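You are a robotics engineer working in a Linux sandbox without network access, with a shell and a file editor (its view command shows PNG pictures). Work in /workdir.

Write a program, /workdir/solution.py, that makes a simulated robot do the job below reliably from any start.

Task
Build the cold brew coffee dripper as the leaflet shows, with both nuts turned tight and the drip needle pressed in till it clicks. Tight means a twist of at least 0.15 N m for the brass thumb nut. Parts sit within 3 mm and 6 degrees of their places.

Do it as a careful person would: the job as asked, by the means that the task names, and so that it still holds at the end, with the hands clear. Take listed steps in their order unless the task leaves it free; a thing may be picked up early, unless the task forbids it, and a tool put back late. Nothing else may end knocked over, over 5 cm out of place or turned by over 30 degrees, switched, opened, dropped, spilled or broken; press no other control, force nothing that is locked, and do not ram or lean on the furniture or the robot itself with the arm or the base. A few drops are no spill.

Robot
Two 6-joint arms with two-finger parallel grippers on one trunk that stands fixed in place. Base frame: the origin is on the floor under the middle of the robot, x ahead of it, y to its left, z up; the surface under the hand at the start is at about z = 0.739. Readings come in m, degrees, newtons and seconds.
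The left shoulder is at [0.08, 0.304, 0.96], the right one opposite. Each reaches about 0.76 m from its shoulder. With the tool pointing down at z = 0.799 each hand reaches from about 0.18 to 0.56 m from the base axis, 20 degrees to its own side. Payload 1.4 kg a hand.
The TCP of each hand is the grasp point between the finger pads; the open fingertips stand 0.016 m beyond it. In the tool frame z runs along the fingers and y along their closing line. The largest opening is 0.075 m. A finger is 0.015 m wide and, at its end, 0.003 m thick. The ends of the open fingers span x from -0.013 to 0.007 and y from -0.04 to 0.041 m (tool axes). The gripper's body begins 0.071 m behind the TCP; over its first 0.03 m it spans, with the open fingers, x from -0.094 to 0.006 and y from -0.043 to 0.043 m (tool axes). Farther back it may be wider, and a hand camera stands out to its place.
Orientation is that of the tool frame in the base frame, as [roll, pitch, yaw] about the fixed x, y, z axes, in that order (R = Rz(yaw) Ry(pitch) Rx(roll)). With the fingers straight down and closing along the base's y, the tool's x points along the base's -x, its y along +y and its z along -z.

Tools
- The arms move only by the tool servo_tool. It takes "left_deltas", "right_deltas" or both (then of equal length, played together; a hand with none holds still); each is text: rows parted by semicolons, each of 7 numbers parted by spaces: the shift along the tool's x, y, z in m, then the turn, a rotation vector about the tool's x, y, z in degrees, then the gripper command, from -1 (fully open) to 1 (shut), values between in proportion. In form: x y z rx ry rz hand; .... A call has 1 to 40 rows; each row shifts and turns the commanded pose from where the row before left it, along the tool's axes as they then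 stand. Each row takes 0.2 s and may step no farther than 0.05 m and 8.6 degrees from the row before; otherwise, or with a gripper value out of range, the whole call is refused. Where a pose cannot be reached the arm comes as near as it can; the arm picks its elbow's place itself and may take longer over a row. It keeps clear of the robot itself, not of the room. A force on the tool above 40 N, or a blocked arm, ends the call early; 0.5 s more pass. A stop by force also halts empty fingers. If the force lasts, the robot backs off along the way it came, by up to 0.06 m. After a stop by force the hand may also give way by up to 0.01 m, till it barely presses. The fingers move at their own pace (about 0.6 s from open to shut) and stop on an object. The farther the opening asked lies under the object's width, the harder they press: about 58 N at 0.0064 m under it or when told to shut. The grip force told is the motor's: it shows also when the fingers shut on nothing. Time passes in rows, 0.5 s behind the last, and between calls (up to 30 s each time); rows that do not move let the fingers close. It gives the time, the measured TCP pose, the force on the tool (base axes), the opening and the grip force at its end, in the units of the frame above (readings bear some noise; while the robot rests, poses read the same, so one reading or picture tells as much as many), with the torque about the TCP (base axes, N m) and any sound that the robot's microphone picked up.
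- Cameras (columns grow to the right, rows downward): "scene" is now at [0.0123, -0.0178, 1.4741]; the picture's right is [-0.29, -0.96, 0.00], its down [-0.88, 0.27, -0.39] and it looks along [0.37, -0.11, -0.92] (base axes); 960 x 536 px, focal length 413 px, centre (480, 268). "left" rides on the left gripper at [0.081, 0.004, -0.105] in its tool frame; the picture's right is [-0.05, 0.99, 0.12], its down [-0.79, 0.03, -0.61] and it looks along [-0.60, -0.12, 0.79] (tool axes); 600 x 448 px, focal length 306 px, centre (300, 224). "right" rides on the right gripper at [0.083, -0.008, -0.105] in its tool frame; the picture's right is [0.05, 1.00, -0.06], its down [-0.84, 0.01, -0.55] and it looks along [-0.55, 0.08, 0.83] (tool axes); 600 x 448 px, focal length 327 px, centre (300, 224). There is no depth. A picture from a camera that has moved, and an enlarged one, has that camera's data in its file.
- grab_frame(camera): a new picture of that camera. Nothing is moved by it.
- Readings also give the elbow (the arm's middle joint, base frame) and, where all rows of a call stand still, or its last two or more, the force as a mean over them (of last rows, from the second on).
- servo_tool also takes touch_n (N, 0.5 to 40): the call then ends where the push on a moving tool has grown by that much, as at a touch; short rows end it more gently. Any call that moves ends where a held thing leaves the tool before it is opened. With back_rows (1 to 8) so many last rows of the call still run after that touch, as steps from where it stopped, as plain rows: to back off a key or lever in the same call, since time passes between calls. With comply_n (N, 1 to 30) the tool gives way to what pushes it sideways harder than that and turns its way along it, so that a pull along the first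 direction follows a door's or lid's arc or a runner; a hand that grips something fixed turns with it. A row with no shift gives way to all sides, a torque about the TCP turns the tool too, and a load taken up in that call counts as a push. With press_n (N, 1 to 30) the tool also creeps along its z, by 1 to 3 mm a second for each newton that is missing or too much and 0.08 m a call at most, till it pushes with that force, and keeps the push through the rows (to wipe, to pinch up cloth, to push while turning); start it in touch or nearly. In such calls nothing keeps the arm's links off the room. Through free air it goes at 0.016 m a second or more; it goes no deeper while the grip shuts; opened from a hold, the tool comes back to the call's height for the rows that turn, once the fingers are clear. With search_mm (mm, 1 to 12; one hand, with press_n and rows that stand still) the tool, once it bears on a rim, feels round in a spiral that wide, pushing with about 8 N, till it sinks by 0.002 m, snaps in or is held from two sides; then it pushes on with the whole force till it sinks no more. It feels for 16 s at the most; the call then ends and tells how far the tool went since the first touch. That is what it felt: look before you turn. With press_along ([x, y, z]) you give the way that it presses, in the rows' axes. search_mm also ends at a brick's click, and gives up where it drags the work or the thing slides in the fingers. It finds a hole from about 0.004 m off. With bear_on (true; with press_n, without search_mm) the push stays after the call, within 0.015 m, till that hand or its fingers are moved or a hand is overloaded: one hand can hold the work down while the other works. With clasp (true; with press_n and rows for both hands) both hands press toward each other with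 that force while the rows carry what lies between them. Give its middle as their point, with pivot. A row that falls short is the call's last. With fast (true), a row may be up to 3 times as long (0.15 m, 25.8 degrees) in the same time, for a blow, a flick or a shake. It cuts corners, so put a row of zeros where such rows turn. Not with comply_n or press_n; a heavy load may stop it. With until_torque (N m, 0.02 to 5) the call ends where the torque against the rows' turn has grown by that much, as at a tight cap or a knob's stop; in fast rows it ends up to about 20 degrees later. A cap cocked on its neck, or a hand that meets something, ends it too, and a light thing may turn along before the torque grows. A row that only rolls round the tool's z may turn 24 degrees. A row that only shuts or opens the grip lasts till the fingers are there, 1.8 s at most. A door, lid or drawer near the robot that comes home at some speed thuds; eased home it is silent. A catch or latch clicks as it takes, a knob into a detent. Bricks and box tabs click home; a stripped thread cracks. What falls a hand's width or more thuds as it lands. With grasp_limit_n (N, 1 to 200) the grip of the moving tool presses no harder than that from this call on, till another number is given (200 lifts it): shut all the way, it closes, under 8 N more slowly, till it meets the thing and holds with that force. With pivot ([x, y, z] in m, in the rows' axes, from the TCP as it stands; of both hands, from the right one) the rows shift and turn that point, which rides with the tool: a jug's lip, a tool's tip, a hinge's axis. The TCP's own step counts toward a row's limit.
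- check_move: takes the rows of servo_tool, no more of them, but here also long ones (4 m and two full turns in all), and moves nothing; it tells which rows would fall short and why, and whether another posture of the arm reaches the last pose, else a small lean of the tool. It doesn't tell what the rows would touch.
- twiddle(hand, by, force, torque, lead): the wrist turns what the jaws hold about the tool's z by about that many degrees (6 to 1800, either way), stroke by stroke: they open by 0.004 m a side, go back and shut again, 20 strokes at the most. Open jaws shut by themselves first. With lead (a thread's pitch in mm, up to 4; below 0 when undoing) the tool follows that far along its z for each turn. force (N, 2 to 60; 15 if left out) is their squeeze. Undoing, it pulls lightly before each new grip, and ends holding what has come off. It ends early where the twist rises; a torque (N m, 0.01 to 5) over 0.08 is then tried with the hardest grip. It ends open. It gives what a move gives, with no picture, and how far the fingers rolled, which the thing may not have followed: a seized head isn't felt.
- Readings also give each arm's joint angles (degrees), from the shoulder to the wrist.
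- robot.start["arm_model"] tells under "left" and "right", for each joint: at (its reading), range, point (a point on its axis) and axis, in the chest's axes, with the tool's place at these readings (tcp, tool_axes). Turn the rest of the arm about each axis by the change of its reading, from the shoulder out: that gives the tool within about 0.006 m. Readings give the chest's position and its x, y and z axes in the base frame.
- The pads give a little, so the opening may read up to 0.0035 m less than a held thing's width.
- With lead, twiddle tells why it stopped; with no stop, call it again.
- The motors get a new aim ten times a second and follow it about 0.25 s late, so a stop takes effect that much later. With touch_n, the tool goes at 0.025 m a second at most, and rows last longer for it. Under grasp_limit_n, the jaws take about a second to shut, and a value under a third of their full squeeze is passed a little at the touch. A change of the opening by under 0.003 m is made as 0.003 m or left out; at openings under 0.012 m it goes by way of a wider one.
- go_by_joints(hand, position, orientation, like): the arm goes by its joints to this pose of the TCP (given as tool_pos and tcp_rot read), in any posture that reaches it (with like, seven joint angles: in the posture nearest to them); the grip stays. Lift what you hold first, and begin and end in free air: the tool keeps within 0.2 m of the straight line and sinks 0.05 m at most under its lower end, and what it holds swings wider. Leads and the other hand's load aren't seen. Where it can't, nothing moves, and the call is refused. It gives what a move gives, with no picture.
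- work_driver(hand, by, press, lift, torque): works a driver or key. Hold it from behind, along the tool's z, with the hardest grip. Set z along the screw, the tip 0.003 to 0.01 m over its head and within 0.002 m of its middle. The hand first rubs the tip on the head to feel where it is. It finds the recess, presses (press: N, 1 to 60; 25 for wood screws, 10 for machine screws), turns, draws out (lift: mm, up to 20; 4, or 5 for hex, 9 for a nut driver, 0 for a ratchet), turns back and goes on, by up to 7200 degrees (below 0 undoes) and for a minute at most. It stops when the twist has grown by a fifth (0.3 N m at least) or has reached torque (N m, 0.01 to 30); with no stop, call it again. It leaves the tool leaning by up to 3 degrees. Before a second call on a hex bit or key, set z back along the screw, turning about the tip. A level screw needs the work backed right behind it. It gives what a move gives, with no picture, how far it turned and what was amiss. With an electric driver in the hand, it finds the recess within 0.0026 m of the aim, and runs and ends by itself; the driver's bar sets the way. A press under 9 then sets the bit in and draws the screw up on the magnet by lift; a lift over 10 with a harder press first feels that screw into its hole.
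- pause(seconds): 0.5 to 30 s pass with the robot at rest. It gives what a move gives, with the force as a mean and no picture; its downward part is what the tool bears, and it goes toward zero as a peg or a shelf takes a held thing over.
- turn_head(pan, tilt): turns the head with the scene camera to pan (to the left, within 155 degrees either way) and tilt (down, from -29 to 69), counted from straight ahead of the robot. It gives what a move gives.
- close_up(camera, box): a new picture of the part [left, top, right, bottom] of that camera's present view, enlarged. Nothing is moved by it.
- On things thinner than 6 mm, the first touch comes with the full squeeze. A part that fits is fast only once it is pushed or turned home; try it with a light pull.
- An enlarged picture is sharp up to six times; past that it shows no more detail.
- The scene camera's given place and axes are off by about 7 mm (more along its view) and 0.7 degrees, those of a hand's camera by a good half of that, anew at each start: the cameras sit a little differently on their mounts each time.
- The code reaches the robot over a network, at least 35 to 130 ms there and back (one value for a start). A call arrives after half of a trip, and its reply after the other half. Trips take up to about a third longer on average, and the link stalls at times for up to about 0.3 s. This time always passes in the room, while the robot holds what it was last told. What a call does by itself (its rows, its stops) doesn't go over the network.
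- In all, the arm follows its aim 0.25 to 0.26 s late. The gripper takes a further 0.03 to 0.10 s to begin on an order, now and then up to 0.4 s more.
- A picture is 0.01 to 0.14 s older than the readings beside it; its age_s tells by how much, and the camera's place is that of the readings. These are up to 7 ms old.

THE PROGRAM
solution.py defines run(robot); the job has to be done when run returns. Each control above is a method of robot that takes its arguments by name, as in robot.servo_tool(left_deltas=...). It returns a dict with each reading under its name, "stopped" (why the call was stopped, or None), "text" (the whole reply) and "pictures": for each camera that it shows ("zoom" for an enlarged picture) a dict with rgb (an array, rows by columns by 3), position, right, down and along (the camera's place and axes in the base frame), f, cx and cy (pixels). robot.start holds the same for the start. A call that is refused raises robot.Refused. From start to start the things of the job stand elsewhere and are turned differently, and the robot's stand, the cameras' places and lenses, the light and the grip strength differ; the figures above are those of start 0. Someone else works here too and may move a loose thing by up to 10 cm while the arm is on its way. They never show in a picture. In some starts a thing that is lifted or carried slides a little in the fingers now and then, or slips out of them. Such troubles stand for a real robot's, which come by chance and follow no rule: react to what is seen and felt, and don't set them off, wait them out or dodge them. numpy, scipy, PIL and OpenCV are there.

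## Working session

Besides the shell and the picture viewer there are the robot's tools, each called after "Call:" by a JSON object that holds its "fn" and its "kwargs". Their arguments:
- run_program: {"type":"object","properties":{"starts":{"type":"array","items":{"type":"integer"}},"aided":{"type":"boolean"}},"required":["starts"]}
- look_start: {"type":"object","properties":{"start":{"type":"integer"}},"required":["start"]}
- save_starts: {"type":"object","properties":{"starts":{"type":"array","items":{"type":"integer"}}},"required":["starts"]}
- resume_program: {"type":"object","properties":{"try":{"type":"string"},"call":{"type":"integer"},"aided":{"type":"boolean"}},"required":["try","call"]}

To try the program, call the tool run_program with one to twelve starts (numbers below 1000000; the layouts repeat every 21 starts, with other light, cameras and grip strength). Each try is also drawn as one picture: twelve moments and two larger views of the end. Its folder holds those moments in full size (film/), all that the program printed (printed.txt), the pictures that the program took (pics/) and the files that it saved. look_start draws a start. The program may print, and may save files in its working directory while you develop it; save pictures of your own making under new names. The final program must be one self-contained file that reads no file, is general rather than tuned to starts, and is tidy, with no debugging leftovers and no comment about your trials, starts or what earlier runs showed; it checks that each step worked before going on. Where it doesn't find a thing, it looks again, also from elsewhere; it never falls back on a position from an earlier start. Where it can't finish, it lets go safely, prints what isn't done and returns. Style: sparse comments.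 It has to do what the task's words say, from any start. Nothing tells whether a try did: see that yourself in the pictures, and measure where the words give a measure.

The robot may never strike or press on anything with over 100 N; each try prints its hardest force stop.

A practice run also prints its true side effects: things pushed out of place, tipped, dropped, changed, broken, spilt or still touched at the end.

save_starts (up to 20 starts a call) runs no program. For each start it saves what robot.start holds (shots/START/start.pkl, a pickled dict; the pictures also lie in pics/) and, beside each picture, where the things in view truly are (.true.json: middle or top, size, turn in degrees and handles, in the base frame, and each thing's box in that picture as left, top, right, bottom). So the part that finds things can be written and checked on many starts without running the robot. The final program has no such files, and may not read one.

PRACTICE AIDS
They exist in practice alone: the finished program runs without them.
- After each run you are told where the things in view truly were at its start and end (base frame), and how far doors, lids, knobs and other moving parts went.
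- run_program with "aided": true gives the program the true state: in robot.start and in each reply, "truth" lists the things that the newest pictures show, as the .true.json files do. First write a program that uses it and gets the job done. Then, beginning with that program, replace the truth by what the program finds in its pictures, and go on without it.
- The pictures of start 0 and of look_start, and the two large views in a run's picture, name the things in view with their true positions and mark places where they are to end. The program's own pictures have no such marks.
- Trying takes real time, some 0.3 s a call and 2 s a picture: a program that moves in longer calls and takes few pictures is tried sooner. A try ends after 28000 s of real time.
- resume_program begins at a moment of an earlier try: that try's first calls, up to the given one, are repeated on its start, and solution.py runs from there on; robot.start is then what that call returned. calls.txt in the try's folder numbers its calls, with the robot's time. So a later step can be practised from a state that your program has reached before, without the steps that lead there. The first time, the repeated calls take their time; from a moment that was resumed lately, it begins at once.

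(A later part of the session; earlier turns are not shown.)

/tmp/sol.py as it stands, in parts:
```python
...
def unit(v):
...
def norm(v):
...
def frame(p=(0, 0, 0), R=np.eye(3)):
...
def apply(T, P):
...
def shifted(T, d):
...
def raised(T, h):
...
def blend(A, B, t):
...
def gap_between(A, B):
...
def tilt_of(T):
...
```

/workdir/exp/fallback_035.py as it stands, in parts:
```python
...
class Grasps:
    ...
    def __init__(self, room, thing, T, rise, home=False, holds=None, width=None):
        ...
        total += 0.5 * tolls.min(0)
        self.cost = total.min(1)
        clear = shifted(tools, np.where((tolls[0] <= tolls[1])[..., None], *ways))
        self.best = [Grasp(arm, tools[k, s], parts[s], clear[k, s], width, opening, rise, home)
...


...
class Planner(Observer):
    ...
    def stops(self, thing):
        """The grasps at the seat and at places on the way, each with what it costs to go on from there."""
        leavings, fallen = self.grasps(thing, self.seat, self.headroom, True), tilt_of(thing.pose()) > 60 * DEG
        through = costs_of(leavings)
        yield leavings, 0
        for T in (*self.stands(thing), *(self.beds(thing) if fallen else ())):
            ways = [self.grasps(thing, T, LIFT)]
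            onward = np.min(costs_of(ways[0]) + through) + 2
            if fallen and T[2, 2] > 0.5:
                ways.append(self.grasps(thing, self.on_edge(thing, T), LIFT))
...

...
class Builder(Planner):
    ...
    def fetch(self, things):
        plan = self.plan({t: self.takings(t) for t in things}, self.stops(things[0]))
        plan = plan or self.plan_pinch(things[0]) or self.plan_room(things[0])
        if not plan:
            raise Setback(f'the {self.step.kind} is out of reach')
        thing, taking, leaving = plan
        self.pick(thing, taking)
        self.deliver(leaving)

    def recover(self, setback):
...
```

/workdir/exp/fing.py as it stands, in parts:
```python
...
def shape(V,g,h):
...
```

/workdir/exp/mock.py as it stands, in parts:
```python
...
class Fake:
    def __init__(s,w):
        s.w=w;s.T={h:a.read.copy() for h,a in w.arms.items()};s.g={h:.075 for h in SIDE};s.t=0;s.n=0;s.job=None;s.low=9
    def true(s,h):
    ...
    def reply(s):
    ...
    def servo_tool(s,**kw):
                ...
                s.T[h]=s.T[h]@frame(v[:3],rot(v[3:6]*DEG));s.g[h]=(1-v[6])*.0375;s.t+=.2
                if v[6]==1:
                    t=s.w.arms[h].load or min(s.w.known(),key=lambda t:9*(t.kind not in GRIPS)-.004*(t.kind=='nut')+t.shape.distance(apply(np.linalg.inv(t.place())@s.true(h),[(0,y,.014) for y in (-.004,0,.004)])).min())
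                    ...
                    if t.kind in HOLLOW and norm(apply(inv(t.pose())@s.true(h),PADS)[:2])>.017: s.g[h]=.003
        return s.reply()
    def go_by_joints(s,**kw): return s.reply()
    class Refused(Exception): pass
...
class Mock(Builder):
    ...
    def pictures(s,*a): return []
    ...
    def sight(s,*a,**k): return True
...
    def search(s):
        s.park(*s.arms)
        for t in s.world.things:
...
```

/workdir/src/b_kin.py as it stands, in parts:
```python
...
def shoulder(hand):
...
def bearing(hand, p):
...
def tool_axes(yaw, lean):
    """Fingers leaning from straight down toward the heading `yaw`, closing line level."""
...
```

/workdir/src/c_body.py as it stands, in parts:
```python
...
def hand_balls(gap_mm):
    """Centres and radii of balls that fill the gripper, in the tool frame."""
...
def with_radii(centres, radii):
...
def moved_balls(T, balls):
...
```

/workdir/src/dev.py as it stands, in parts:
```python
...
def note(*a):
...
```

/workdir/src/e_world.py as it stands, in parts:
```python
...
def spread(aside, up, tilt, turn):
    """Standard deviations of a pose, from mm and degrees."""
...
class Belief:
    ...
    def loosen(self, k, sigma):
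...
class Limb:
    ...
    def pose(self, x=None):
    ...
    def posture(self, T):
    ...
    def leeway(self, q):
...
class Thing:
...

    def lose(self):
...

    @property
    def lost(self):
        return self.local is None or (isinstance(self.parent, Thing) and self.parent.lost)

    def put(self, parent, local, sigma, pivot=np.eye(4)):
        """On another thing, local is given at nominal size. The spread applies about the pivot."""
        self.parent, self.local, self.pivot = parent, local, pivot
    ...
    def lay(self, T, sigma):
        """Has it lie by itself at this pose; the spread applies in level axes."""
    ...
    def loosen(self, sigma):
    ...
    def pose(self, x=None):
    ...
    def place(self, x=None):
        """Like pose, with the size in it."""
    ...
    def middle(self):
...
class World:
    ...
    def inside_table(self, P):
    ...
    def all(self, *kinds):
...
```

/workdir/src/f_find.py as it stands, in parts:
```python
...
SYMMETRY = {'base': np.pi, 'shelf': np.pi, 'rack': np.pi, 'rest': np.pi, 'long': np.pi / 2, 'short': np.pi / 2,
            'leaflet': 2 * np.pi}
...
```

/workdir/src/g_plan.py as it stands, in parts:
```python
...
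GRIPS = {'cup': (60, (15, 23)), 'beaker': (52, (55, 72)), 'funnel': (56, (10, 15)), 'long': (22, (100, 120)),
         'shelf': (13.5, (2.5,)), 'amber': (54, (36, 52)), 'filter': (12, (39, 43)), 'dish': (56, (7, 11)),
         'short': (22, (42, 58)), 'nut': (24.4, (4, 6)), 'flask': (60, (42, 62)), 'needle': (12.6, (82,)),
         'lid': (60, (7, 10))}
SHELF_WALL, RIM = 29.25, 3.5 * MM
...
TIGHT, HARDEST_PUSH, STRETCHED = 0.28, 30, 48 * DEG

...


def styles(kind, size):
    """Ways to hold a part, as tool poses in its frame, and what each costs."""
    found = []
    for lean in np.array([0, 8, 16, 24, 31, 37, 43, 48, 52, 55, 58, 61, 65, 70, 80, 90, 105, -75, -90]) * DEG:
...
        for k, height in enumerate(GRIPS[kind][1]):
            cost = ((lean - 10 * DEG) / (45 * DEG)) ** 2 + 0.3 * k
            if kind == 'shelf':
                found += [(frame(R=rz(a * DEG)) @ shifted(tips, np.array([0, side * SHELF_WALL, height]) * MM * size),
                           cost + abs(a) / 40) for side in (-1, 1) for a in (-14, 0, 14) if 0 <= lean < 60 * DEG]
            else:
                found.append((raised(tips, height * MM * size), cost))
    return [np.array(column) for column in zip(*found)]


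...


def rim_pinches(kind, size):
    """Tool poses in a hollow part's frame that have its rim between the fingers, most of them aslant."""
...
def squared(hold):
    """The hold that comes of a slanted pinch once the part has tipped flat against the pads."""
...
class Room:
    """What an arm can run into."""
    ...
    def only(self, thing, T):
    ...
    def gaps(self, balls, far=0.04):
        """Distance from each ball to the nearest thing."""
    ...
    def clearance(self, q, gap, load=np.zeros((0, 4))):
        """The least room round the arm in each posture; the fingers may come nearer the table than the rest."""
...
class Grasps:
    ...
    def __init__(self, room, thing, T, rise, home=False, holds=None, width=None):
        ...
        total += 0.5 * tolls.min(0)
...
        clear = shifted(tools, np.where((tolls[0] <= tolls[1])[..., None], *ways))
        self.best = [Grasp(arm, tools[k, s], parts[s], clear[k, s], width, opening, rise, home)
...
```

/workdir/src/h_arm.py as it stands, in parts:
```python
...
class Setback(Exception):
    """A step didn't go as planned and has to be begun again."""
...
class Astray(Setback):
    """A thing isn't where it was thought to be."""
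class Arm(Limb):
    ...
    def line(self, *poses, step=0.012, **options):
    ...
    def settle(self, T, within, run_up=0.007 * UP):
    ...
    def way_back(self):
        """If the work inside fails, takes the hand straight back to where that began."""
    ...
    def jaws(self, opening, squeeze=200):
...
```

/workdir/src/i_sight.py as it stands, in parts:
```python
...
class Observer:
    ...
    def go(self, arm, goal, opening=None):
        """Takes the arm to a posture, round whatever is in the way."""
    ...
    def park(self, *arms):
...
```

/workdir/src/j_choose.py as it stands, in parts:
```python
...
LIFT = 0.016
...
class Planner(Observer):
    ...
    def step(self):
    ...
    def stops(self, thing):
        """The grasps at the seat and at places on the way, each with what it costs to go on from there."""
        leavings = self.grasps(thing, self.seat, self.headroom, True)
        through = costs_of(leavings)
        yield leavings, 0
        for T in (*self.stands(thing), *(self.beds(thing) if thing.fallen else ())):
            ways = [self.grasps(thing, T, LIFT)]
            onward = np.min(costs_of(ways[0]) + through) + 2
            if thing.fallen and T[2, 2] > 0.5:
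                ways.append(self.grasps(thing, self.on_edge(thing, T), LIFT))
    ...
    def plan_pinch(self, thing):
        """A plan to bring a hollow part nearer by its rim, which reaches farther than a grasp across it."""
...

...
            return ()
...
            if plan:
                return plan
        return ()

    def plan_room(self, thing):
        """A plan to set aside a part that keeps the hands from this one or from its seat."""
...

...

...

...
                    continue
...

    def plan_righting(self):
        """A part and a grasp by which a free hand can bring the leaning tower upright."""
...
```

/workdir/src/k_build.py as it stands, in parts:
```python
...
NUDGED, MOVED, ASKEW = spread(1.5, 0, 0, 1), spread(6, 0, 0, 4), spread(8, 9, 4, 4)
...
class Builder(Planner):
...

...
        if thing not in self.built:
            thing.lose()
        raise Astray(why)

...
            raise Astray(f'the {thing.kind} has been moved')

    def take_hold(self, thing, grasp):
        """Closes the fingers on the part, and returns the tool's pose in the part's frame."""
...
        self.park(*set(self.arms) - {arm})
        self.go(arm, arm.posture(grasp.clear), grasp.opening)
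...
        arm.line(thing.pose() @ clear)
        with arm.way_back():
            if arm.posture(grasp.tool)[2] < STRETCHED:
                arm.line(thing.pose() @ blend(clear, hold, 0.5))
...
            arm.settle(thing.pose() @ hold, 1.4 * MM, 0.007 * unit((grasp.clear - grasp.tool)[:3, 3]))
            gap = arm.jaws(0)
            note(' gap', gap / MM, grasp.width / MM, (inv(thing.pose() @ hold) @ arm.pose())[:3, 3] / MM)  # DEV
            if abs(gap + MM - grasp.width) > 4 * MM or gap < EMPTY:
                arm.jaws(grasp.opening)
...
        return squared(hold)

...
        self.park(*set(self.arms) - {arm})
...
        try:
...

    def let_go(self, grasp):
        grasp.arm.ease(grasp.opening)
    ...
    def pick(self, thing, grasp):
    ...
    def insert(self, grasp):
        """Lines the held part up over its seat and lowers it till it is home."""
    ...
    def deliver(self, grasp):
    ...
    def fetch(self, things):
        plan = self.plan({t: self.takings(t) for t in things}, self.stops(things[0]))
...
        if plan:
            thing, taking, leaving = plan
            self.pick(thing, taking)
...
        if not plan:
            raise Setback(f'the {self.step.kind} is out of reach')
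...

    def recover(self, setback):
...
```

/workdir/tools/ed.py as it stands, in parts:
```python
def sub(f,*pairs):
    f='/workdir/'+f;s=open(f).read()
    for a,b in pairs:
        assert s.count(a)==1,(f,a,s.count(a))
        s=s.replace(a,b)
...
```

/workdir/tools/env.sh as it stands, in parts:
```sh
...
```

View /workdir/pics/m.png

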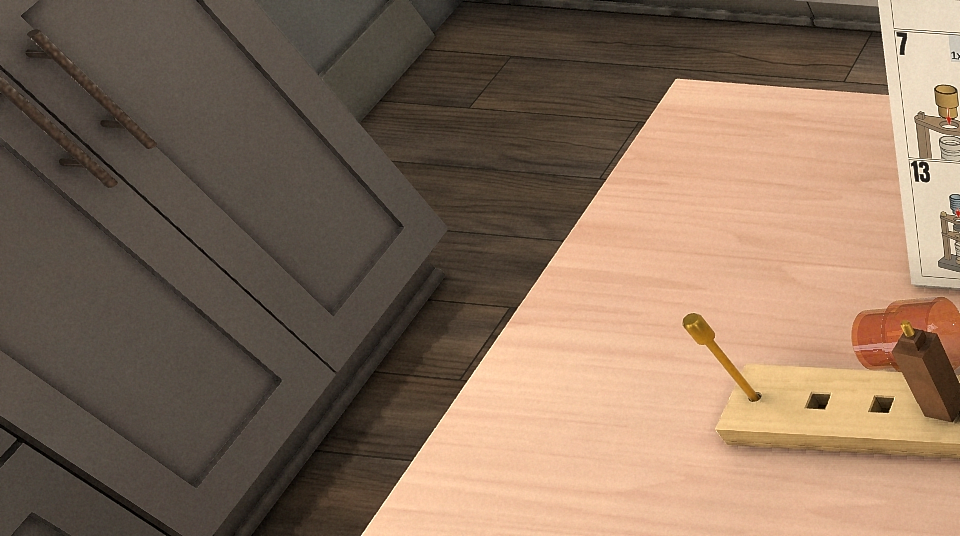

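```bash
cd /workdir && . tools/env.sh && python - <<'EOF'
import sys; sys.path.insert(0,'tools')
from ed import *
cut('src/g_plan.py','def styles(kind, size):','def rim_pinches','''def grip_across(lean):
    """The tool's pose when it has an upright body between its fingertips at the origin."""
    deeper = np.sign(lean) * np.interp(abs(lean) / DEG, (30, 55, 70, 80), (0, 4.5, 4.5, 3)) * MM
    return frame((deeper, 0, 0), tool_axes(0, lean)) @ frame((np.interp(lean % np.pi, (0, 40 * DEG), (2.5 * MM, -2 * MM)), 0, -0.016))


def styles(kind, size):
    """Ways to hold a part, as tool poses in its frame, and what each costs."""
    found = []
    for lean in np.array([0, 8, 16, 24, 31, 37, 43, 48, 52, 55, 58, 61, 65, 70, 80, 90, 105, -75, -90]) * DEG:
        tips = grip_across(lean)
        for k, height in enumerate(GRIPS[kind][1]):
            cost = ((lean - 10 * DEG) / (45 * DEG)) ** 2 + 0.3 * k
            if kind == 'shelf':
                found += [(frame(R=rz(a * DEG)) @ shifted(tips, np.array([0, side * SHELF_WALL, height]) * MM * size),
                           cost + abs(a) / 40) for side in (-1, 1) for a in (-14, 0, 14) if 0 <= lean < 60 * DEG]
            else:
                found.append((raised(tips, height * MM * size), cost))
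    return [np.array(column) for column in zip(*found)]


def odd_holds(kind, size):
    """For each stretch of a toppled part, its width and the holds there that do for shifting it."""
    profile = SHAPES[kind].pieces[0].outer.profile * size
    leans = [(lean - back) * DEG for lean in (32, 40, 50, 62, 75, 90, 105, 120) for back in (0, 180)]
    for (radius, low), (_, high) in zip(profile, profile[1:]):
        if high - low > 2.5 * MM:
            heights = np.linspace(low, high, 3 + 2 * int((high - low) / 0.02))[1::2]
            yield 2 * radius, np.array([raised(grip_across(lean), height) for lean in leans for height in heights])


''')
sub('src/g_plan.py',("        self.cost = total.min(1)\n","        self.pose, self.cost = T, total.min(1)\n"))
sub('src/e_world.py',('''    @property
    def held(self):''','''    @property
    def fallen(self):
        return tilt_of(self.pose()) > 50 * DEG

    @property
    def held(self):'''))
sub('src/j_choose.py',('''        leavings, fallen = self.grasps(thing, self.seat, self.headroom, True), tilt_of(thing.pose()) > 60 * DEG
''','''        leavings = self.grasps(thing, self.seat, self.headroom, True)
'''),("if fallen else ())","if thing.fallen else ())"),("if fallen and T","if thing.fallen and T"),
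('''    def plan_room(self''','''    def plan_shift(self, thing):
        """A plan to move a toppled part to a handier place, held wherever the fingers can get at it."""
        if not thing.fallen:
            return ()
        places = [(leavings[0].pose, onward) for leavings, onward in self.stops(thing) if 0 < onward < np.inf]
        for width, holds in odd_holds(thing.kind, self.world.scale):
            grasps = partial(self.grasps, thing, rise=LIFT, holds=holds, width=width)
            plan = self.plan({thing: grasps(thing.pose())}, ((grasps(T), onward) for T, onward in places))
            if plan:
                return plan
        return ()

    def plan_room(self'''),
('''    def plan_righting(self''','''    def plan_drag(self, thing, count=5000):
        """An arm, the pose in which its shut fingers bear on a low part, and the way along which they draw it."""
        world, rng, skin = self.world, self.world.rng, apply(thing.place(), thing.shape.skin)
        found = [(np.inf,)]
        for arm in self.arms if thing.fallen or thing.shape.height < 1.4 * thing.shape.radius else ():
            room, out = Room(world, arm, [thing], alone=True), bearing(arm.name, thing.middle)
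            axes = tool_axes(rng.normal(out, 0.3, count), rng.uniform(0, 1.2, count)) @ rz(rng.integers(-1, 2, count) * np.pi / 2)
            tools = frame(rng.choice(skin, count) + rng.normal(0, 5 * MM, (count, 3)), axes) @ frame(-TIPS)
            tools = tools[arm.leeway(arm.posture(raised(tools, 0.02))) > 2 * DEG]
            tools = tools[arm.leeway(arm.posture(tools)) > 2 * DEG]

            def depth(poses):
                return -room.only(thing, thing.pose()).gaps(moved_balls(poses, hand_balls(0))).min(-1, initial=1)

            tools = tools[np.maximum(depth(raised(tools, 4 * MM)), depth(raised(tools, 12 * MM))) < 0][:500]
            for way in 0.045 * rz(out + np.arange(12) * np.pi / 6)[..., 0]:
                free = [room.gaps(with_radii(skin + t * way, 0.0)).min() for t in (0, 0.3, 0.6, 1)]
                if min(free[1:]) < min(free[0] - MM, 0) or world.inside_table(thing.middle + way) < 0.08:
                    continue
                bite = np.minimum([depth(shifted(tools, t * way)) for t in (0.1, 0.17)], 5 * MM).mean(0)
                q = arm.posture(np.array([shifted(tools[bite > 2.5 * MM], t * way) for t in (0, 0.5, 1)]))
                usable = np.all((arm.leeway(q) > 2 * DEG) & (room.clearance(q, 0) > 3 * MM), 0)
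                remote = abs(norm((thing.middle + way - shoulder(arm.name))[:2]) - 0.36) - min(free[-1], 0.025)
                found += [(remote - 8 * b, arm, T, way) for b, T in zip(bite[bite > 2.5 * MM][usable], arm.tool(q[0, usable]))]
        note('drag', thing.kind, len(found))  # DEV
        return min(found, key=lambda row: row[0])[1:]

    def plan_righting(self'''))
cut('src/k_build.py','    def take_hold(self','    def let_go(','''    def give_up(self, thing, why):
        if thing not in self.built:
            thing.lose()
        raise Astray(why)

    def look_at_part(self, arm, thing, planned):
        """Finds exactly where the part is, which has to be near the pose that was planned for."""
        free = spread(1, 1, 1, thing.kind in SYMMETRY or thing.fallen) > 0
        thing.loosen(NUDGED / 3 * free)
        if not self.sight(self.pictures(arm, thing.corners), [thing], {thing: MOVED * free}, {thing: ASKEW * free}):
            self.give_up(thing, f'the {thing.kind} is no longer where it was')
        if np.max(np.divide(gap_between(planned, thing.pose()), (0.012, 6 * DEG))) > 1:
            raise Astray(f'the {thing.kind} has been moved')

    def take_hold(self, thing, grasp):
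        """Closes the fingers on the part, and returns the tool's pose in the part's frame."""
        arm, planned = grasp.arm, thing.pose()
        hold, clear = inv(planned) @ grasp.tool, inv(planned) @ grasp.clear
        self.park(*set(self.arms) - {arm})
        self.go(arm, arm.posture(grasp.clear), grasp.opening)
        self.look_at_part(arm, thing, planned)
        arm.line(thing.pose() @ clear)
        with arm.way_back():
            if arm.posture(grasp.tool)[2] < STRETCHED:
                arm.line(thing.pose() @ blend(clear, hold, 0.5))
                self.look_at_part(arm, thing, planned)
            arm.settle(thing.pose() @ hold, 1.4 * MM, 0.007 * unit((grasp.clear - grasp.tool)[:3, 3]))
            gap = arm.jaws(0)
            note(' gap', gap / MM, grasp.width / MM, (inv(thing.pose() @ hold) @ arm.pose())[:3, 3] / MM)  # DEV
            if abs(gap + MM - grasp.width) > 4 * MM or gap < EMPTY:
                arm.jaws(grasp.opening)
                self.give_up(thing, f'the fingers missed the {thing.kind}')
        return squared(hold)

    def drag(self, thing, arm, tool, way):
        planned = thing.pose()
        self.park(*set(self.arms) - {arm})
        self.go(arm, arm.posture(raised(tool, 0.03)), 0)
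        self.look_at_part(arm, thing, planned)
        tool = thing.pose() @ inv(planned) @ tool
        try:
            arm.line(raised(tool, 0.02), tool, shifted(tool, way), step=0.004)
        finally:
            arm.line(raised(arm.tool(arm.aim), 0.04))
            thing.lose()
        self.search()

''')
sub('src/k_build.py',('''        plan = plan or self.plan_pinch(things[0]) or self.plan_room(things[0])
        if not plan:
            raise Setback(f'the {self.step.kind} is out of reach')
        thing, taking, leaving = plan
        self.pick(thing, taking)
        self.deliver(leaving)
''','''        plan = plan or self.plan_pinch(things[0]) or self.plan_shift(things[0]) or self.plan_room(things[0])
        if plan:
            thing, taking, leaving = plan
            self.pick(thing, taking)
            return self.deliver(leaving)
        plan = not things[0].parent and self.plan_drag(things[0])
        if not plan:
            raise Setback(f'the {self.step.kind} is out of reach')
        self.drag(things[0], *plan)
'''))
sub('exp/mock.py',('''    def search(s):
''','''    def drag(s,t,arm,tool,way):
        T=t.pose();Builder.drag(s,t,arm,tool,way);r=(apply(tool,TIPS)-t.middle)[:2];rho=t.shape.reach*.55
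        t.lay(frame(t.middle+way*.8,rz((r[0]*way[1]-r[1]*way[0])/(r@r+rho**2)*.7))@shifted(T,-t.middle),np.zeros(6));note('plan drag',np.arccos(-tool[2,2])/DEG)
    def search(s):
'''))
EOF
time timeout 570 python exp/top.py 10 filter needle short long 2>&1 | head -40
```

```text
filter 6 / 10
   ok filter 0 [ 325. -252.] -67 cpu 17 filter 27.6 0.0686 14.5|filter 12.4 24.9 56|filter 3.07 16 16
   ok filter 1 [499. 287.] 125 cpu 11 filter 16.5 29.9 51|filter 2.41 24 24
   FAIL filter 3 [581. 233.] -76 cpu 37 filter inf|filter 18.6 15.1 20.4|the fingers missed the filter')|filter inf|filter 18.6 15.1 20.4|the fingers missed the filter')|filter inf|filter 18.6 15.1 20.4|the fin
   FAIL filter 5 [368.  -7.] 22 cpu 42 filter inf|filter 17.3 20.4 15.1|the fingers missed the filter')|filter inf|filter 17.3 20.4 15.1|the fingers missed the filter')|filter inf|filter 17.4 20.4 15.1|the fin
   FAIL filter 7 [618. -57.] -158 cpu 47 filter inf|filter 20.5 44.9 44.9|the fingers missed the filter')|filter inf|filter 20.5 44.9 44.9|the fingers missed the filter')|filter inf|filter 20.9 44.9 44.9|the fin
   FAIL filter 8 [270. 398.] -168 cpu 36 filter inf|filter 25 33.2 33.2|the fingers missed the filter')|filter inf|filter 24.9 33.2 33.2|the fingers missed the filter')|filter inf|filter 25.2 33.2 33.2|the finge
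needle 7 / 10
   ok needle 0 [407.  55.] -34 cpu 1 needle 12.7 2.41 90
   ok needle 1 [556. 273.] 125 cpu 81 needle 22.1 12.6 12.6|'there is no free way for the arm')|needle 17.1 2.41 90
   FAIL needle 6 [638. 139.] -90 cpu 35 needle inf|needle inf|needle inf|drag 31.8|needle inf|needle inf|needle inf|drag 39|needle inf|needle inf|needle inf|drag 28.7|needle inf|needle inf|needle inf|drag 51.7|
   FAIL needle 7 [440. 172.] -154 cpu 10 needle inf|needle 15.6 2.41 2.41|the fingers missed the needle')|needle inf|needle 15.6 2.41 2.41|the fingers missed the needle')|needle inf|needle 15.7 2.41 2.41|the fin
   FAIL needle 8 [431. 382.] -11 cpu 9 needle inf|needle 20.1 32.4 32.4|the fingers missed the needle')|needle inf|needle 20.1 32.4 32.4|the fingers missed the needle')|needle inf|needle 20.1 32.4 32.4|the fin
short 9 / 10
   ok short 0 [596.  46.] 6 cpu 10 short inf|short 13.6 30 30|short 10.3 0.169 90
   ok short 1 [591. 188.] -59 cpu 8 short 23 15 15|short 7.66 0.348 90
   FAIL short 8 [513. 384.] 97 cpu 11 short inf|short inf|short 9.44 15 66.8|the fingers missed the short')|short inf|short inf|short 9.44 15 66.8|the fingers missed the short')|short inf|short inf|short 9.64
long 9 / 10
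   ok long 0 [478. 148.] 70 cpu 1 long 18 15 15|long 7.36 29 61
   ok long 1 [481. 215.] -178 cpu 3 long 13.2 15 15|long 4.02 32 58
   FAIL long 7 [469. 185.] -21 cpu 4 long inf|long 7.21 15 15|the fingers missed the long')|long inf|long 7.21 15 15|the fingers missed the long')|long inf|long 7.65 15 15|the fingers missed the long')
real	4m29.955s
user	8m34.812s
sys	0m0.850s
```

```bash
cd /workdir && . tools/env.sh && python - <<'EOF'
import sys; sys.path.insert(0,'tools')
from ed import *
cut('exp/mock.py',"                if v[6]==1:","        return s.reply()\n    def go_by","                if v[6]==1: s.g[h]=s.width-.001\n")
sub('exp/mock.py',('''    def drag(s,t''','''    def take_hold(s,t,g): s.robot.width=g.width;return Builder.take_hold(s,t,g)
    def drag(s,t'''),("note('plan drag',np.arccos(-tool[2,2])/DEG)","note('plan drag','%d,%d,%d'%(*t.middle[:2]/MM,np.arctan2(*t.pose()[1::-1,2])/DEG))"),("s.job=None;","s.job=None;s.width=.024;"))
EOF
cat > exp/t.py <<'EOF'
from top import *
from multiprocessing import Pool
with Pool(2) as P:
    for r in P.imap(case,[('needle',6),('filter',3),('filter',5),('filter',7),('filter',8),('needle',7),('needle',8),('short',8),('long',7)]): print(*r,flush=True)
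EOF
timeout 500 python exp/t.py; grep drag /tmp/top_needle_6.txt | tr '\n' ';'; python exp/mkw.py | sed -n 7p
```

```text
ok needle 6 [638. 139.] -90 cpu 26 needle inf|needle inf|needle inf|drag 662,112,-106|needle inf|needle inf|needle inf|drag 638,139,-75|needle inf|needle inf|needle inf|drag 613,165,-57|needle inf|needle i
ok filter 3 [581. 233.] -76 cpu 17 filter inf|filter 18.6 15.1 20.4|filter 14.3 24.9 57.3|filter 2.89 16 16
ok filter 5 [368.  -7.] 22 cpu 18 filter inf|filter 17.3 20.4 15.1|filter 14.9 24.9 57.3|filter 3 16 16
ok filter 7 [618. -57.] -158 cpu 20 filter inf|filter 20.5 44.9 44.9|filter 13.6 24.9 56|filter 3.62 24 24
ok filter 8 [270. 398.] -168 cpu 15 filter inf|filter 25 33.2 33.2|filter 12.3 24.9 57.3|filter 2.1 16 16
ok needle 7 [440. 172.] -154 cpu 7 needle inf|needle 15.6 2.41 2.41|needle 11 7.59 80
ok needle 8 [431. 382.] -11 cpu 37 needle inf|needle 20.1 32.4 32.4|needle 10.2 7.59 80
ok short 8 [513. 384.] 97 cpu 5 short inf|short inf|short 9.44 15 66.8|short 0.435 16 16
ok long 7 [469. 185.] -21 cpu 3 long inf|long 7.21 15 15|long 4.83 25 65
 drag needle 5; plan drag 662,112,-106; drag needle 4; plan drag 638,139,-75; drag needle 8; plan drag 613,165,-57; drag needle 19; plan drag 587,189,-64;6 s 1.05 base [502.  82.] 17 rack [588. 376.] 85 shelves [(434, -182, -26, 0), (448, -92, -17, 15)] far [('amber', 674)]
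```

```bash
cd /workdir && ls && wc -l src/*.py && ls runs | tail -20 && cat tools/env.sh && cat exp/main.py
```

```text
exp
pics
runs
shots
solution.py
src
start0
tools
   107 src/a_geom.py
    67 src/b_kin.py
    74 src/c_body.py
   284 src/c_shapes.py
   220 src/d_fit.py
    82 src/dev.py
   347 src/e_world.py
   346 src/f_find.py
   210 src/g_plan.py
   155 src/h_arm.py
   157 src/i_sight.py
   253 src/j_choose.py
   460 src/k_build.py
  2762 total
029_start16
030_start16
031_start16
031_start3
032_start16
033_start220
033_start226
034_start211
034_start223
034_start224
034_start229
035_start301
035_start302
036_start302
037_start302
038_start319
038_start320
038_start321
038_start323
039_start323
export OMP_NUM_THREADS=1 OPENBLAS_NUM_THREADS=1
import sys; sys.path.insert(0,'/workdir/src')
import k_build, dev, traceback
dev.LIMIT=5400
def run(robot):
    try: k_build.run(robot)
    except dev.Done: pass
    except Exception: dev.note(traceback.format_exc());print(traceback.format_exc()[-600:])
```

```bash
cd /workdir && cat src/k_build.py
```

```text
from j_choose import *


# ---------------------------------------------------------------- building

NUDGED, MOVED, ASKEW = spread(1.5, 0, 0, 1), spread(6, 0, 0, 4), spread(8, 9, 4, 4)
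RATTLED = spread(0.6, 0.2, 0.25, 0.7)
SWAYED, TIPPED, SPRING_BACK = np.array([1.2, 1.2, 2.5]) * DEG, np.array([4, 3, 2.5]) * DEG, 0.5 * DEG
# How far a part may sit off in the fingers: across the pads, along the closing line and along its own axis.
PINCHED = np.array([1.2 * MM, 0.4 * MM, 1.2 * MM, 0.01, 0.02, 0.01])
SLID = np.array([3 * MM, 0.3 * MM, 3 * MM, 0.02, 0.07, 0.02])


class NutTurner:
    """Runs a nut down its stud stroke by stroke, tightens it and sets the tower straight again."""

    def __init__(self, job, nut):
        self.job, self.nut, self.size = job, nut, MM * job.world.scale
        self.width = GRIPS['nut'][0] * self.size
        self.opening = self.width + 0.018
        holds = [hold for hold in styles('nut', job.world.scale)[0][1::2] if hold[2, 2] < -0.3]
        ways = [(arm, hold, self.swing(arm, hold)) for arm in job.arms for hold in holds]
        self.arm, self.hold, angles = max(ways, key=lambda way: len(way[2]) * way[1][2, 2] ** 2)
        if len(angles) < 8:
            raise Setback('no hand can turn the nut')
        self.first, self.last = angles[-1], angles[1]
        note('screw', self.arm.name, 'lean', np.arccos(-self.hold[2, 2]) / DEG, 'sweep', (self.first - self.last) / DEG)  # DEV

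    def swing(self, arm, hold):
        """The widest stretch of turns about the upright through which the arm can hold the nut in this way."""
        bottom = self.job.seat[:3, 3] - UP * NUT_TRAVEL * self.size
        angles = bearing(arm.name, bottom) + np.arange(-120, 121, 4) * DEG
        room, free = Room(self.job.world, arm, [self.nut], alone=True), True
        for rise in (0, 20 * MM):
            q = arm.posture(frame(bottom + UP * rise) @ frame(R=rz(angles)) @ hold)
            free &= (arm.leeway(q) > 2.5 * DEG) & (room.clearance(q, self.opening) > 1 * MM + rise / 4)
        return max(np.split(angles, np.flatnonzero(~free)), key=len)[1:]

    @property
    def height(self):
        """Of the nut over the shelf, in mm."""
        return self.job.offset(self.nut)[2] + NUT_TRAVEL

    def at(self, angle):
        lower = self.height - np.clip(self.height - 2.5, 0, NUT_TRAVEL)
        return frame(self.nut.position - UP * lower * self.size) @ frame(R=rz(angle)) @ self.hold

    @property
    def angle(self):
        middle = (self.first + self.last) / 2
        return middle + wrap(yaw_of(self.arm.tool(self.arm.aim) @ inv(self.hold)) - middle)

    def arc(self, end, pace):
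        rows = np.arange(2 + int(abs((end - self.angle) / pace / self.hold[2, 2])))
        speed = np.minimum(np.minimum(rows, rows[::-1]) + 0.6, 2)
        return self.at(self.angle + (end - self.angle) * np.cumsum(speed) / speed.sum())

    def sweep(self, opening, pace, **options):
        self.arm.follow(self.arm.posture(self.arc(self.last, pace)), opening, fast=True, **options)

    def reach_back(self):
        """Returns with the open fingers lifted, so that they don't drag on the shelf."""
        poses = self.arc(self.first, 18 * DEG)
        self.arm.follow(self.arm.posture(np.r_[raised(poses, 6 * MM), poses[-1:]]), self.opening, fast=True)

    def turn(self, angle, shift=0):
        T = self.arm.tool(self.arm.aim)
        axis = (T @ inv(self.hold))[:3, 3]
        self.arm.line(frame(axis + shift, rz(angle)) @ shifted(T, -axis), step=0.004)

    def look(self):
        self.nut.loosen(spread(0.2, 0.5, 0, 0))
        self.job.inspect(self.arm, self.nut, spread(0.7, 2, 0, 0))
        import dev; dev.truth(self.job)  # DEV
        if self.job.tower.leans:
            raise Setback('the dripper leans')

    def check_grip(self):
        if self.arm.gap < self.width - 3 * MM or self.arm.squeeze < 1:
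            raise Setback("the nut isn't between the fingers")

    def run_down(self):
        """Strokes till the twist rises; the last ones are slow and light, to spare the thread."""
        turns = (self.first - self.last) / (2 * np.pi)
        for _ in range(int((max(self.height, 0) / PITCH + 3) / turns)):
            before = self.height
            try:
                if before > 1.7:
                    self.sweep(self.width - 2.2 * MM, 17 * DEG, until_torque=0.16)
                else:
                    self.sweep(0, 9 * DEG, until_torque=0.12, grasp_limit_n=12)
            except Stopped:
                return
            note('  stroke', before, self.arm.torque, self.arm.gap / MM, self.arm.squeeze, (apply(self.arm.pose(), TIPS) - apply(self.at(self.last), TIPS)) / MM)  # DEV
            self.check_grip()
            self.nut.local = raised(self.nut.local, -min(PITCH * turns, before) * MM)
            self.reach_back()
            if before > 2.5 >= self.height:
                self.job.call('pause', seconds=0.5)
                self.look()
        raise Setback('the nut turns without getting tight')

    def tighten(self):
        self.arm.jaws(0, 30)
        self.check_grip()
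        for k in range(20):
            self.turn(-1.2 * DEG)
            note('  tighten', self.arm.twisting, self.arm.torque, yaw_of(self.arm.read) / DEG)  # DEV
            if not (k - 9) * 0.025 < self.arm.twisting < TIGHT:
                break
        return self.arm.twisting >= TIGHT

    def misfit(self):
        """The turn about the nut and the shift that would set the upper shelf squarely over the base."""
        job, shelf = self.job, [t for t in self.job.built if t.kind == 'shelf'][-1]
        job.tower.loosen(SWAYED * (0.4, 0.4, 1))
        shelf.loosen(RATTLED)
        job.look_at_dripper(self.arm)
        turn = wrap(yaw_of(job.base.pose()) - yaw_of(shelf.pose()), np.pi) + SPRING_BACK
        along = job.base.pose()[:3, 0] * job.step.x * self.size
        shift = (job.base.position + along - shelf.position - rz(-turn) @ along) * (1, 1, 0)
        import dev; note('  misfit', turn / DEG, shift / MM)  # DEV
        return turn, shift

    def straighten(self):
        for _ in range(3):
            self.arm.ease()
            turn, shift = self.misfit()
            if abs(turn) < 0.8 * DEG and norm(shift) < 2 * MM:
                return
            self.turn(turn, shift * (norm(shift) > 2 * MM))
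            note('  back', self.arm.twisting, self.arm.torque)  # DEV

    def run(self):
        job, arm = self.job, self.arm
        job.park(*set(job.arms) - {arm})
        job.go(arm, arm.posture(raised(self.at(self.first), 0.016)), self.opening)
        try:
            for _ in range(4):
                self.look()
                arm.settle(self.at(self.first), 1.5 * MM)
                self.run_down()
                if self.tighten():
                    break
                arm.ease(self.opening)
                self.reach_back()
            else:
                raise Setback("the nut doesn't get tight")
            self.straighten()
        finally:
            arm.ease(self.opening)
            arm.line(raised(arm.tool(arm.aim), 0.018))
            job.confirm(arm, self.nut)
        self.misfit()  # DEV
        if self.height > 3:
            raise Setback('the nut has jammed over the shelf')


class Builder(Planner):
    @property
    def clicked(self):
        return 'click' in self.heard or 'snap' in self.heard

    def give_up(self, thing, why):
        if thing not in self.built:
            thing.lose()
        raise Astray(why)

    def look_at_part(self, arm, thing, planned):
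        """Finds exactly where the part is, which has to be near the pose that was planned for."""
        free = spread(1, 1, 1, thing.kind in SYMMETRY or thing.fallen) > 0
        thing.loosen(NUDGED / 3 * free)
        if not self.sight(self.pictures(arm, thing.corners), [thing], {thing: MOVED * free}, {thing: ASKEW * free}):
            self.give_up(thing, f'the {thing.kind} is no longer where it was')
        if np.max(np.divide(gap_between(planned, thing.pose()), (0.012, 6 * DEG))) > 1:
            raise Astray(f'the {thing.kind} has been moved')

    def take_hold(self, thing, grasp):
        """Closes the fingers on the part, and returns the tool's pose in the part's frame."""
        arm, planned = grasp.arm, thing.pose()
        hold, clear = inv(planned) @ grasp.tool, inv(planned) @ grasp.clear
        self.park(*set(self.arms) - {arm})
        self.go(arm, arm.posture(grasp.clear), grasp.opening)
        self.look_at_part(arm, thing, planned)
        arm.line(thing.pose() @ clear)
        with arm.way_back():
            if arm.posture(grasp.tool)[2] < STRETCHED:
                arm.line(thing.pose() @ blend(clear, hold, 0.5))
                self.look_at_part(arm, thing, planned)
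            arm.settle(thing.pose() @ hold, 1.4 * MM, 0.007 * unit((grasp.clear - grasp.tool)[:3, 3]))
            gap = arm.jaws(0)
            note(' gap', gap / MM, grasp.width / MM, (inv(thing.pose() @ hold) @ arm.pose())[:3, 3] / MM)  # DEV
            if abs(gap + MM - grasp.width) > 4 * MM or gap < EMPTY:
                arm.jaws(grasp.opening)
                self.give_up(thing, f'the fingers missed the {thing.kind}')
        return squared(hold)

    def drag(self, thing, arm, tool, way):
        planned = thing.pose()
        self.park(*set(self.arms) - {arm})
        self.go(arm, arm.posture(raised(tool, 0.03)), 0)
        self.look_at_part(arm, thing, planned)
        tool = thing.pose() @ inv(planned) @ tool
        try:
            arm.line(raised(tool, 0.02), tool, shifted(tool, way), step=0.004)
        finally:
            arm.line(raised(arm.tool(arm.aim), 0.04))
            thing.lose()
        self.search()

    def let_go(self, grasp):
        grasp.arm.ease(grasp.opening)
        grasp.arm.line(shifted(grasp.arm.tool(grasp.arm.aim), (grasp.clear - grasp.tool)[:3, 3]))

    def pick(self, thing, grasp):
        arm, hold = grasp.arm, self.take_hold(thing, grasp)
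        thing.put(arm, inv(hold), PINCHED, frame(apply(hold, (0, 0, 0.012)), np.c_[np.cross(hold[:3, 1], UP), hold[:3, 1], UP]))
        arm.load = thing
        arm.line(raised(arm.tool(arm.aim), grasp.rise), step=0.008)

    def set_upright(self, thing, grasp):
        hold = self.take_hold(thing, grasp)
        try:
            grasp.arm.line(thing.nominal() @ hold, step=0.002)
            self.tower.straighten()
        finally:
            self.let_go(grasp)
        self.look_at_dripper(grasp.arm)

    def holding(self, grasp, T):
        """The tool pose, near the planned one, that has the held part at T or turned to an equal pose."""
        thing = grasp.arm.load
        in_hand = inv(grasp.arm.pose()) @ thing.pose()
        yaw = yaw_of(inv(T) @ grasp.tool @ in_hand)
        if thing.kind in SYMMETRY:
            yaw -= wrap(yaw, SYMMETRY[thing.kind])
        return T @ frame(R=rz(yaw)) @ inv(in_hand)

    def look_at_tower(self, pictures):
        others = [t for t in self.built if t.kind not in (*GLASS, 'filter', 'nut') and t not in self.mates]
        others = sorted(others, key=lambda t: -t.corners[:, 2].max() - 0.03 * (t.kind == 'shelf'))[:4]
        things = list(dict.fromkeys(self.mates + others + [self.base]))
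        doubts = [dict.fromkeys(things, k * RATTLED) | {self.base: shift, self.tower: sway}
                  for k, shift, sway in ((1, NUDGED, SWAYED / 4), (2, MOVED, SWAYED), (3, NUDGED, TIPPED))]
        return self.sight(pictures, things, *doubts)

    def look_at_dripper(self, *arms):
        corners = np.vstack([t.corners for t in [self.base] + self.built])
        self.look_at_tower([self.close_up(camera, corners) for camera in [arm.name for arm in arms] + ['scene']])
        import dev; dev.truth(self); note('  sway', *[self.world.belief.x[t.own] / spread(1, 1, 1, 1) for t in self.tower.parts if t.kind == 'shelf'])  # DEV

    def look_at_load(self, pictures, thing):
        behind_glass = thing.kind == 'needle' and norm(self.offset(thing)) < self.step.entry
        if not self.sight(pictures, [thing], {thing: SLID}, {thing: 3 * SLID}, least=0.45, toll=0.12 if behind_glass else 0.03):
            raise Setback(f"the {thing.kind} isn't seen in the fingers")

    def look_at_work(self, arm):
        thing, entry = arm.load, raised(self.seat, self.step.snug * MM)
        pictures = self.pictures(arm, np.vstack([thing.corners, apply(entry, 1.2 * thing.shape.corners * (1, 1, -0.2)),
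                                                 apply(entry, SHAPES['lid'].corners * (1.6, 1.6, -1.6))]))
        if not self.look_at_tower(pictures):
            raise Astray("the dripper isn't where it was")
        if self.tower.leans:
            raise Setback('the dripper leans')
        self.look_at_load(pictures, thing)

    def inspect(self, arm, thing, *doubts):
        """Whether a part that has been let go is seen about where it belongs."""
        self.base.loosen(NUDGED / 5)
        pictures = self.pictures(arm, np.vstack([t.corners for t in [thing] + self.mates]))
        self.look_at_tower(pictures)
        seen = self.sight(pictures, [thing], *[{thing: doubt} for doubt in doubts], least=0.45)
        note('  seated', seen, self.offset(thing), tilt_of(thing.pose()) / DEG)  # DEV
        return seen

    def sits(self, thing):
        if thing.kind == 'needle':
            return self.clicked
        foot = apply(thing.place(), thing.shape.corners * (1, 1, 0))
        return norm(self.offset(thing)[:2]) < 5 and foot[:, 2].max() - self.seat[2, 3] < 4.5 * MM

    def insert(self, grasp):
        """Lines the held part up over its seat and lowers it till it is home."""
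        arm, thing, step, size = grasp.arm, grasp.arm.load, self.step, MM * self.world.scale
        offset = partial(self.offset, thing)

        def over(height, aside=0):
            return shifted(self.holding(grasp, raised(self.seat, height * size)), aside)

        def line_up(aside):
            for k in range(4):
                arm.stroke(over(step.snug + 4.5, aside))
                self.look_at_work(arm)
                note('  lined up', offset(), gap_between(over(0), arm.pose())[1] / DEG)  # DEV
                if max(norm(offset()[:2] - aside[:2] / MM), gap_between(over(0), arm.pose())[1] / (0.7 * DEG)) < 1 + k / 4:
                    return
                arm.learn()

        def lower(aside):
            for height in (*np.arange(step.snug - 3.5, 1, -7), *[-1.5] * (step.kind != 'needle')):
                arm.line(over(height, aside), step=0.002)
                note('  down', height, offset(), arm.force)  # DEV
                if offset()[2] > height + 2.8 or norm(offset()[:2] - aside[:2] / MM) > 3.5:
                    break
            if step.kind == 'needle':
                self.look_at_work(arm)
            return offset()[2] < min(step.snug - 2, 8) and norm(offset()[:2]) < 5

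        def home():
            return self.clicked if step.kind == 'needle' else offset()[2] < 2.5

        def push_home(stray):
            """Pushes ever harder till the needle clicks, or gently till another part is down."""
            for _ in range({'needle': 12, 'shelf': 1}.get(step.kind, 3)):
                if home() or norm(offset()[:2]) > stray or abs(arm.force[2]) > HARDEST_PUSH:
                    break
                arm.press(over(offset()[2] - 1), self.seat[:3, 3], 4)
                note('  pressed', offset(), arm.force, arm.trim / DEG)  # DEV
            return home()

        for attempt in range(6):
            self.look_at_work(arm)
            if np.max(np.divide(gap_between(over(0), grasp.tool), (0.015, 5 * DEG))) > 1:
                raise Setback(f'the {thing.kind} has shifted in the fingers')
            above = over(max(offset()[2], step.entry + 8))
            aside = 1.3 * MM * (attempt > 1) * heading(2.4 * (attempt + self.setbacks))
            arm.line(above)
            with arm.way_back():
                line_up(aside)
                self.heard = ''
                if lower(aside) and push_home(8 + attempt):
                    return
                arm.ease()
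                arm.line(above, step=0.008)
        raise Setback(f"the {thing.kind} doesn't go into its place")

    def set_down(self, grasp):
        arm, thing = grasp.arm, grasp.arm.load
        with suppress(Setback):
            self.look_at_load(self.pictures(arm, thing.corners), thing)
        with arm.way_back():
            arm.line(*[self.holding(grasp, raised(grasp.part, height)) for height in (0.008, -0.001)], step=0.004)

    def leave(self, arm, T, home):
        """Has the arm's load stand at T, turned about its own axis as it was held."""
        thing, arm.load = arm.load, None
        T = T @ frame(R=rz(yaw_of(inv(T) @ thing.pose())))
        if home:
            local = inv(self.base.pose()) @ T
            thing.put(self.base, frame(local[:3, 3] / self.world.scale, local[:3, :3]), spread(0.4, 0.4, 0.2, 1))
        else:
            thing.lay(T if T[2, 2] < 0.5 else frame((*T[:2, 3], self.world.table), rz(yaw_of(T))), spread(2, 0, 0, 1))

    def deliver(self, grasp):
        arm, thing = grasp.arm, grasp.arm.load
        self.go(arm, arm.posture(raised(grasp.tool, grasp.rise)))
        (self.insert if grasp.home else self.set_down)(grasp)
        self.leave(arm, self.seat if grasp.home else grasp.part, grasp.home)
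        self.let_go(grasp)
        if grasp.home:
            self.confirm(arm, thing)

    def confirm(self, arm, thing):
        """A part that was felt going home but doesn't show there counts as in its seat unless the table shows it."""
        if self.inspect(arm, thing, spread(1.5, 2.5, 2, 2), spread(3, 7, 6, 4)):
            return
        local = thing.local
        self.park(*self.arms)
        thing.lose()
        Finder(self.world, self.mosaic()).review()
        if thing.lost:
            thing.put(self.base, local, 2 * RATTLED)

    def advance(self):
        """Takes the next action of the present step."""
        things = [t for t in self.world.all(self.step.kind) if t not in self.built]
        there = [t for t in things if t.parent is self.base]
        loaded = [arm for arm in self.arms if arm.load]
        if self.base.lost or all(t.lost for t in things):
            raise Astray(f"the {'base' if self.base.lost else self.step.kind} isn't to be seen")
        if self.tower.leans:
            self.park(*self.arms)
            self.look_at_dripper()
        righting = self.tower.leans and self.plan_righting()
        if righting:
            self.set_upright(*righting)
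        elif loaded:
            self.deliver(self.plan_leaving(loaded[0], 2.5 * self.setbacks))
        elif there and self.sits(there[0]):
            if self.step.kind == 'nut':
                NutTurner(self, there[0]).run()
            self.built.append(there[0])
        else:
            self.fetch(there or [t for t in things if not t.lost])

    def fetch(self, things):
        plan = self.plan({t: self.takings(t) for t in things}, self.stops(things[0]))
        plan = plan or self.plan_pinch(things[0]) or self.plan_shift(things[0]) or self.plan_room(things[0])
        if plan:
            thing, taking, leaving = plan
            self.pick(thing, taking)
            return self.deliver(leaving)
        plan = not things[0].parent and self.plan_drag(things[0])
        if not plan:
            raise Setback(f'the {self.step.kind} is out of reach')
        self.drag(things[0], *plan)

    def recover(self, setback):
        """Finds out how things stand after a setback."""
        for arm in self.arms:
            arm.stay(self.call('pause', seconds=0.5))
        for arm in self.arms:
            thing = arm.load
            if thing and arm.gap < EMPTY:
                fell_in = thing.kind == self.step.kind and norm(self.offset(thing)[:2]) < 12
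                self.leave(arm, self.seat, True)
                if not (fell_in and self.inspect(arm, thing, spread(1.5, 2.5, 2, 2), spread(4, 12, 10, 4))):
                    thing.lose()
        if isinstance(setback, Astray) or not any(arm.load for arm in self.arms):
            self.search()
        if isinstance(setback, Astray) and not self.base.lost:
            self.look_at_dripper()

    def do_step(self):
        step, setback, self.setbacks, self.heard = self.step, None, 0, ''
        import dev; dev.checkpoint(self)  # DEV
        for _ in range(16):
            try:
                if setback:
                    self.recover(setback)
                    setback = None
                self.advance()
            except Setback as error:
                note('SETBACK', repr(error)); dev.setback(self)  # DEV
                setback, self.setbacks = error, self.setbacks + 1
            if step in STEPS[:len(self.built)]:
                return
        raise setback or Setback(f"the {step.kind} doesn't get to its place")

    def stand_back(self):
        """Puts down whatever is held and takes both hands away from the work."""
        for arm in self.arms * 2:
            with suppress(Setback):
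                if arm.load:
                    self.deliver(self.plan_leaving(arm, 100))
                self.park(arm)


def run(robot):
    import dev; robot = dev.Rec(robot)  # DEV
    job = Builder(robot)
    try:
        job.survey()
        for _ in STEPS:
            job.do_step()
        print('The dripper is built.')
    except Setback as setback:
        print(f'Stopped, as {setback}. Not done:', ', '.join(step.kind for step in STEPS[len(job.built):]))
    job.stand_back()
    import dev; dev.final(job)  # DEV
```

```bash
cd /workdir && . tools/env.sh && (timeout 560 python exp/mock.py 2>&1 | tail -30 | cut -c1-220)
```

```text
2 built 17 sim 758 calls 342 cpu 18 
3 built 17 sim 734 calls 338 cpu 24 
       plan lid 4.6 right [6. 59. 67. 39. 0. 0.] lean 16 16 [0. 0. 1. 0.3 0. 0.74]
4 built 17 sim 749 calls 343 cpu 22 
5 built 17 sim 754 calls 348 cpu 20 
6 built 17 sim 777 calls 361 cpu 21 
       plan funnel 12.4 left [-50. 41. 104. 52. -45. -114.] lean 48 48 home
7 built 17 sim 803 calls 365 cpu 19 
8 built 17 sim 755 calls 353 cpu 18 
       plan nut 3.92 right [-3. 50. 83. 39. -0. -0.] lean 8 8 [0. 0. 1. 0.26 0.04 0.74]
9 built 17 sim 748 calls 348 cpu 18 
10 built 17 sim 851 calls 385 cpu 24 
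       plan filter 8.41 right [11. 74. 44. 7. 0. -0.] lean 55 55 [0. 0. 1. 0.33 0. 0.75]
       plan nut 6.06 right [18. 65. 61. 11. -0. -0.] lean 43 43 [0. 0. 1. 0.33 0. 0.75]
       plan lid 10.1 right [24. 80. 33. 20. 13. 12.] lean 48 48 [0. 0. 1. 0.33 0. 0.75]
11 built 17 sim 719 calls 333 cpu 19 
12 built 17 sim 747 calls 343 cpu 19 
       plan amber inf
       plan amber 8.3 left [6. 74. 43. 16. 8. 78.] lean 47.5 20 [0. 0. 1. 0.3 -0.03 0.74]
13 built 17 sim 740 calls 339 cpu 16 
14 built 17 sim 746 calls 335 cpu 20 
15 built 17 sim 722 calls 332 cpu 16 
16 built 17 sim 789 calls 355 cpu 19 
       plan cup inf
       plan cup 8.28 left [-1. 83. 32. 20. -22. -64.] lean 49.5 40 [0. 0. 1. 0.26 0.11 0.73]
17 built 17 sim 743 calls 350 cpu 18 
18 built 17 sim 773 calls 372 cpu 21 
       plan lid 5.61 right [-7. 52. 80. 24. -0. -0.] lean 24 24 [0. 0. 1. 0.37 0. 0.74]
19 built 17 sim 717 calls 338 cpu 26 
20 built 17 sim 815 calls 373 cpu 16 
```

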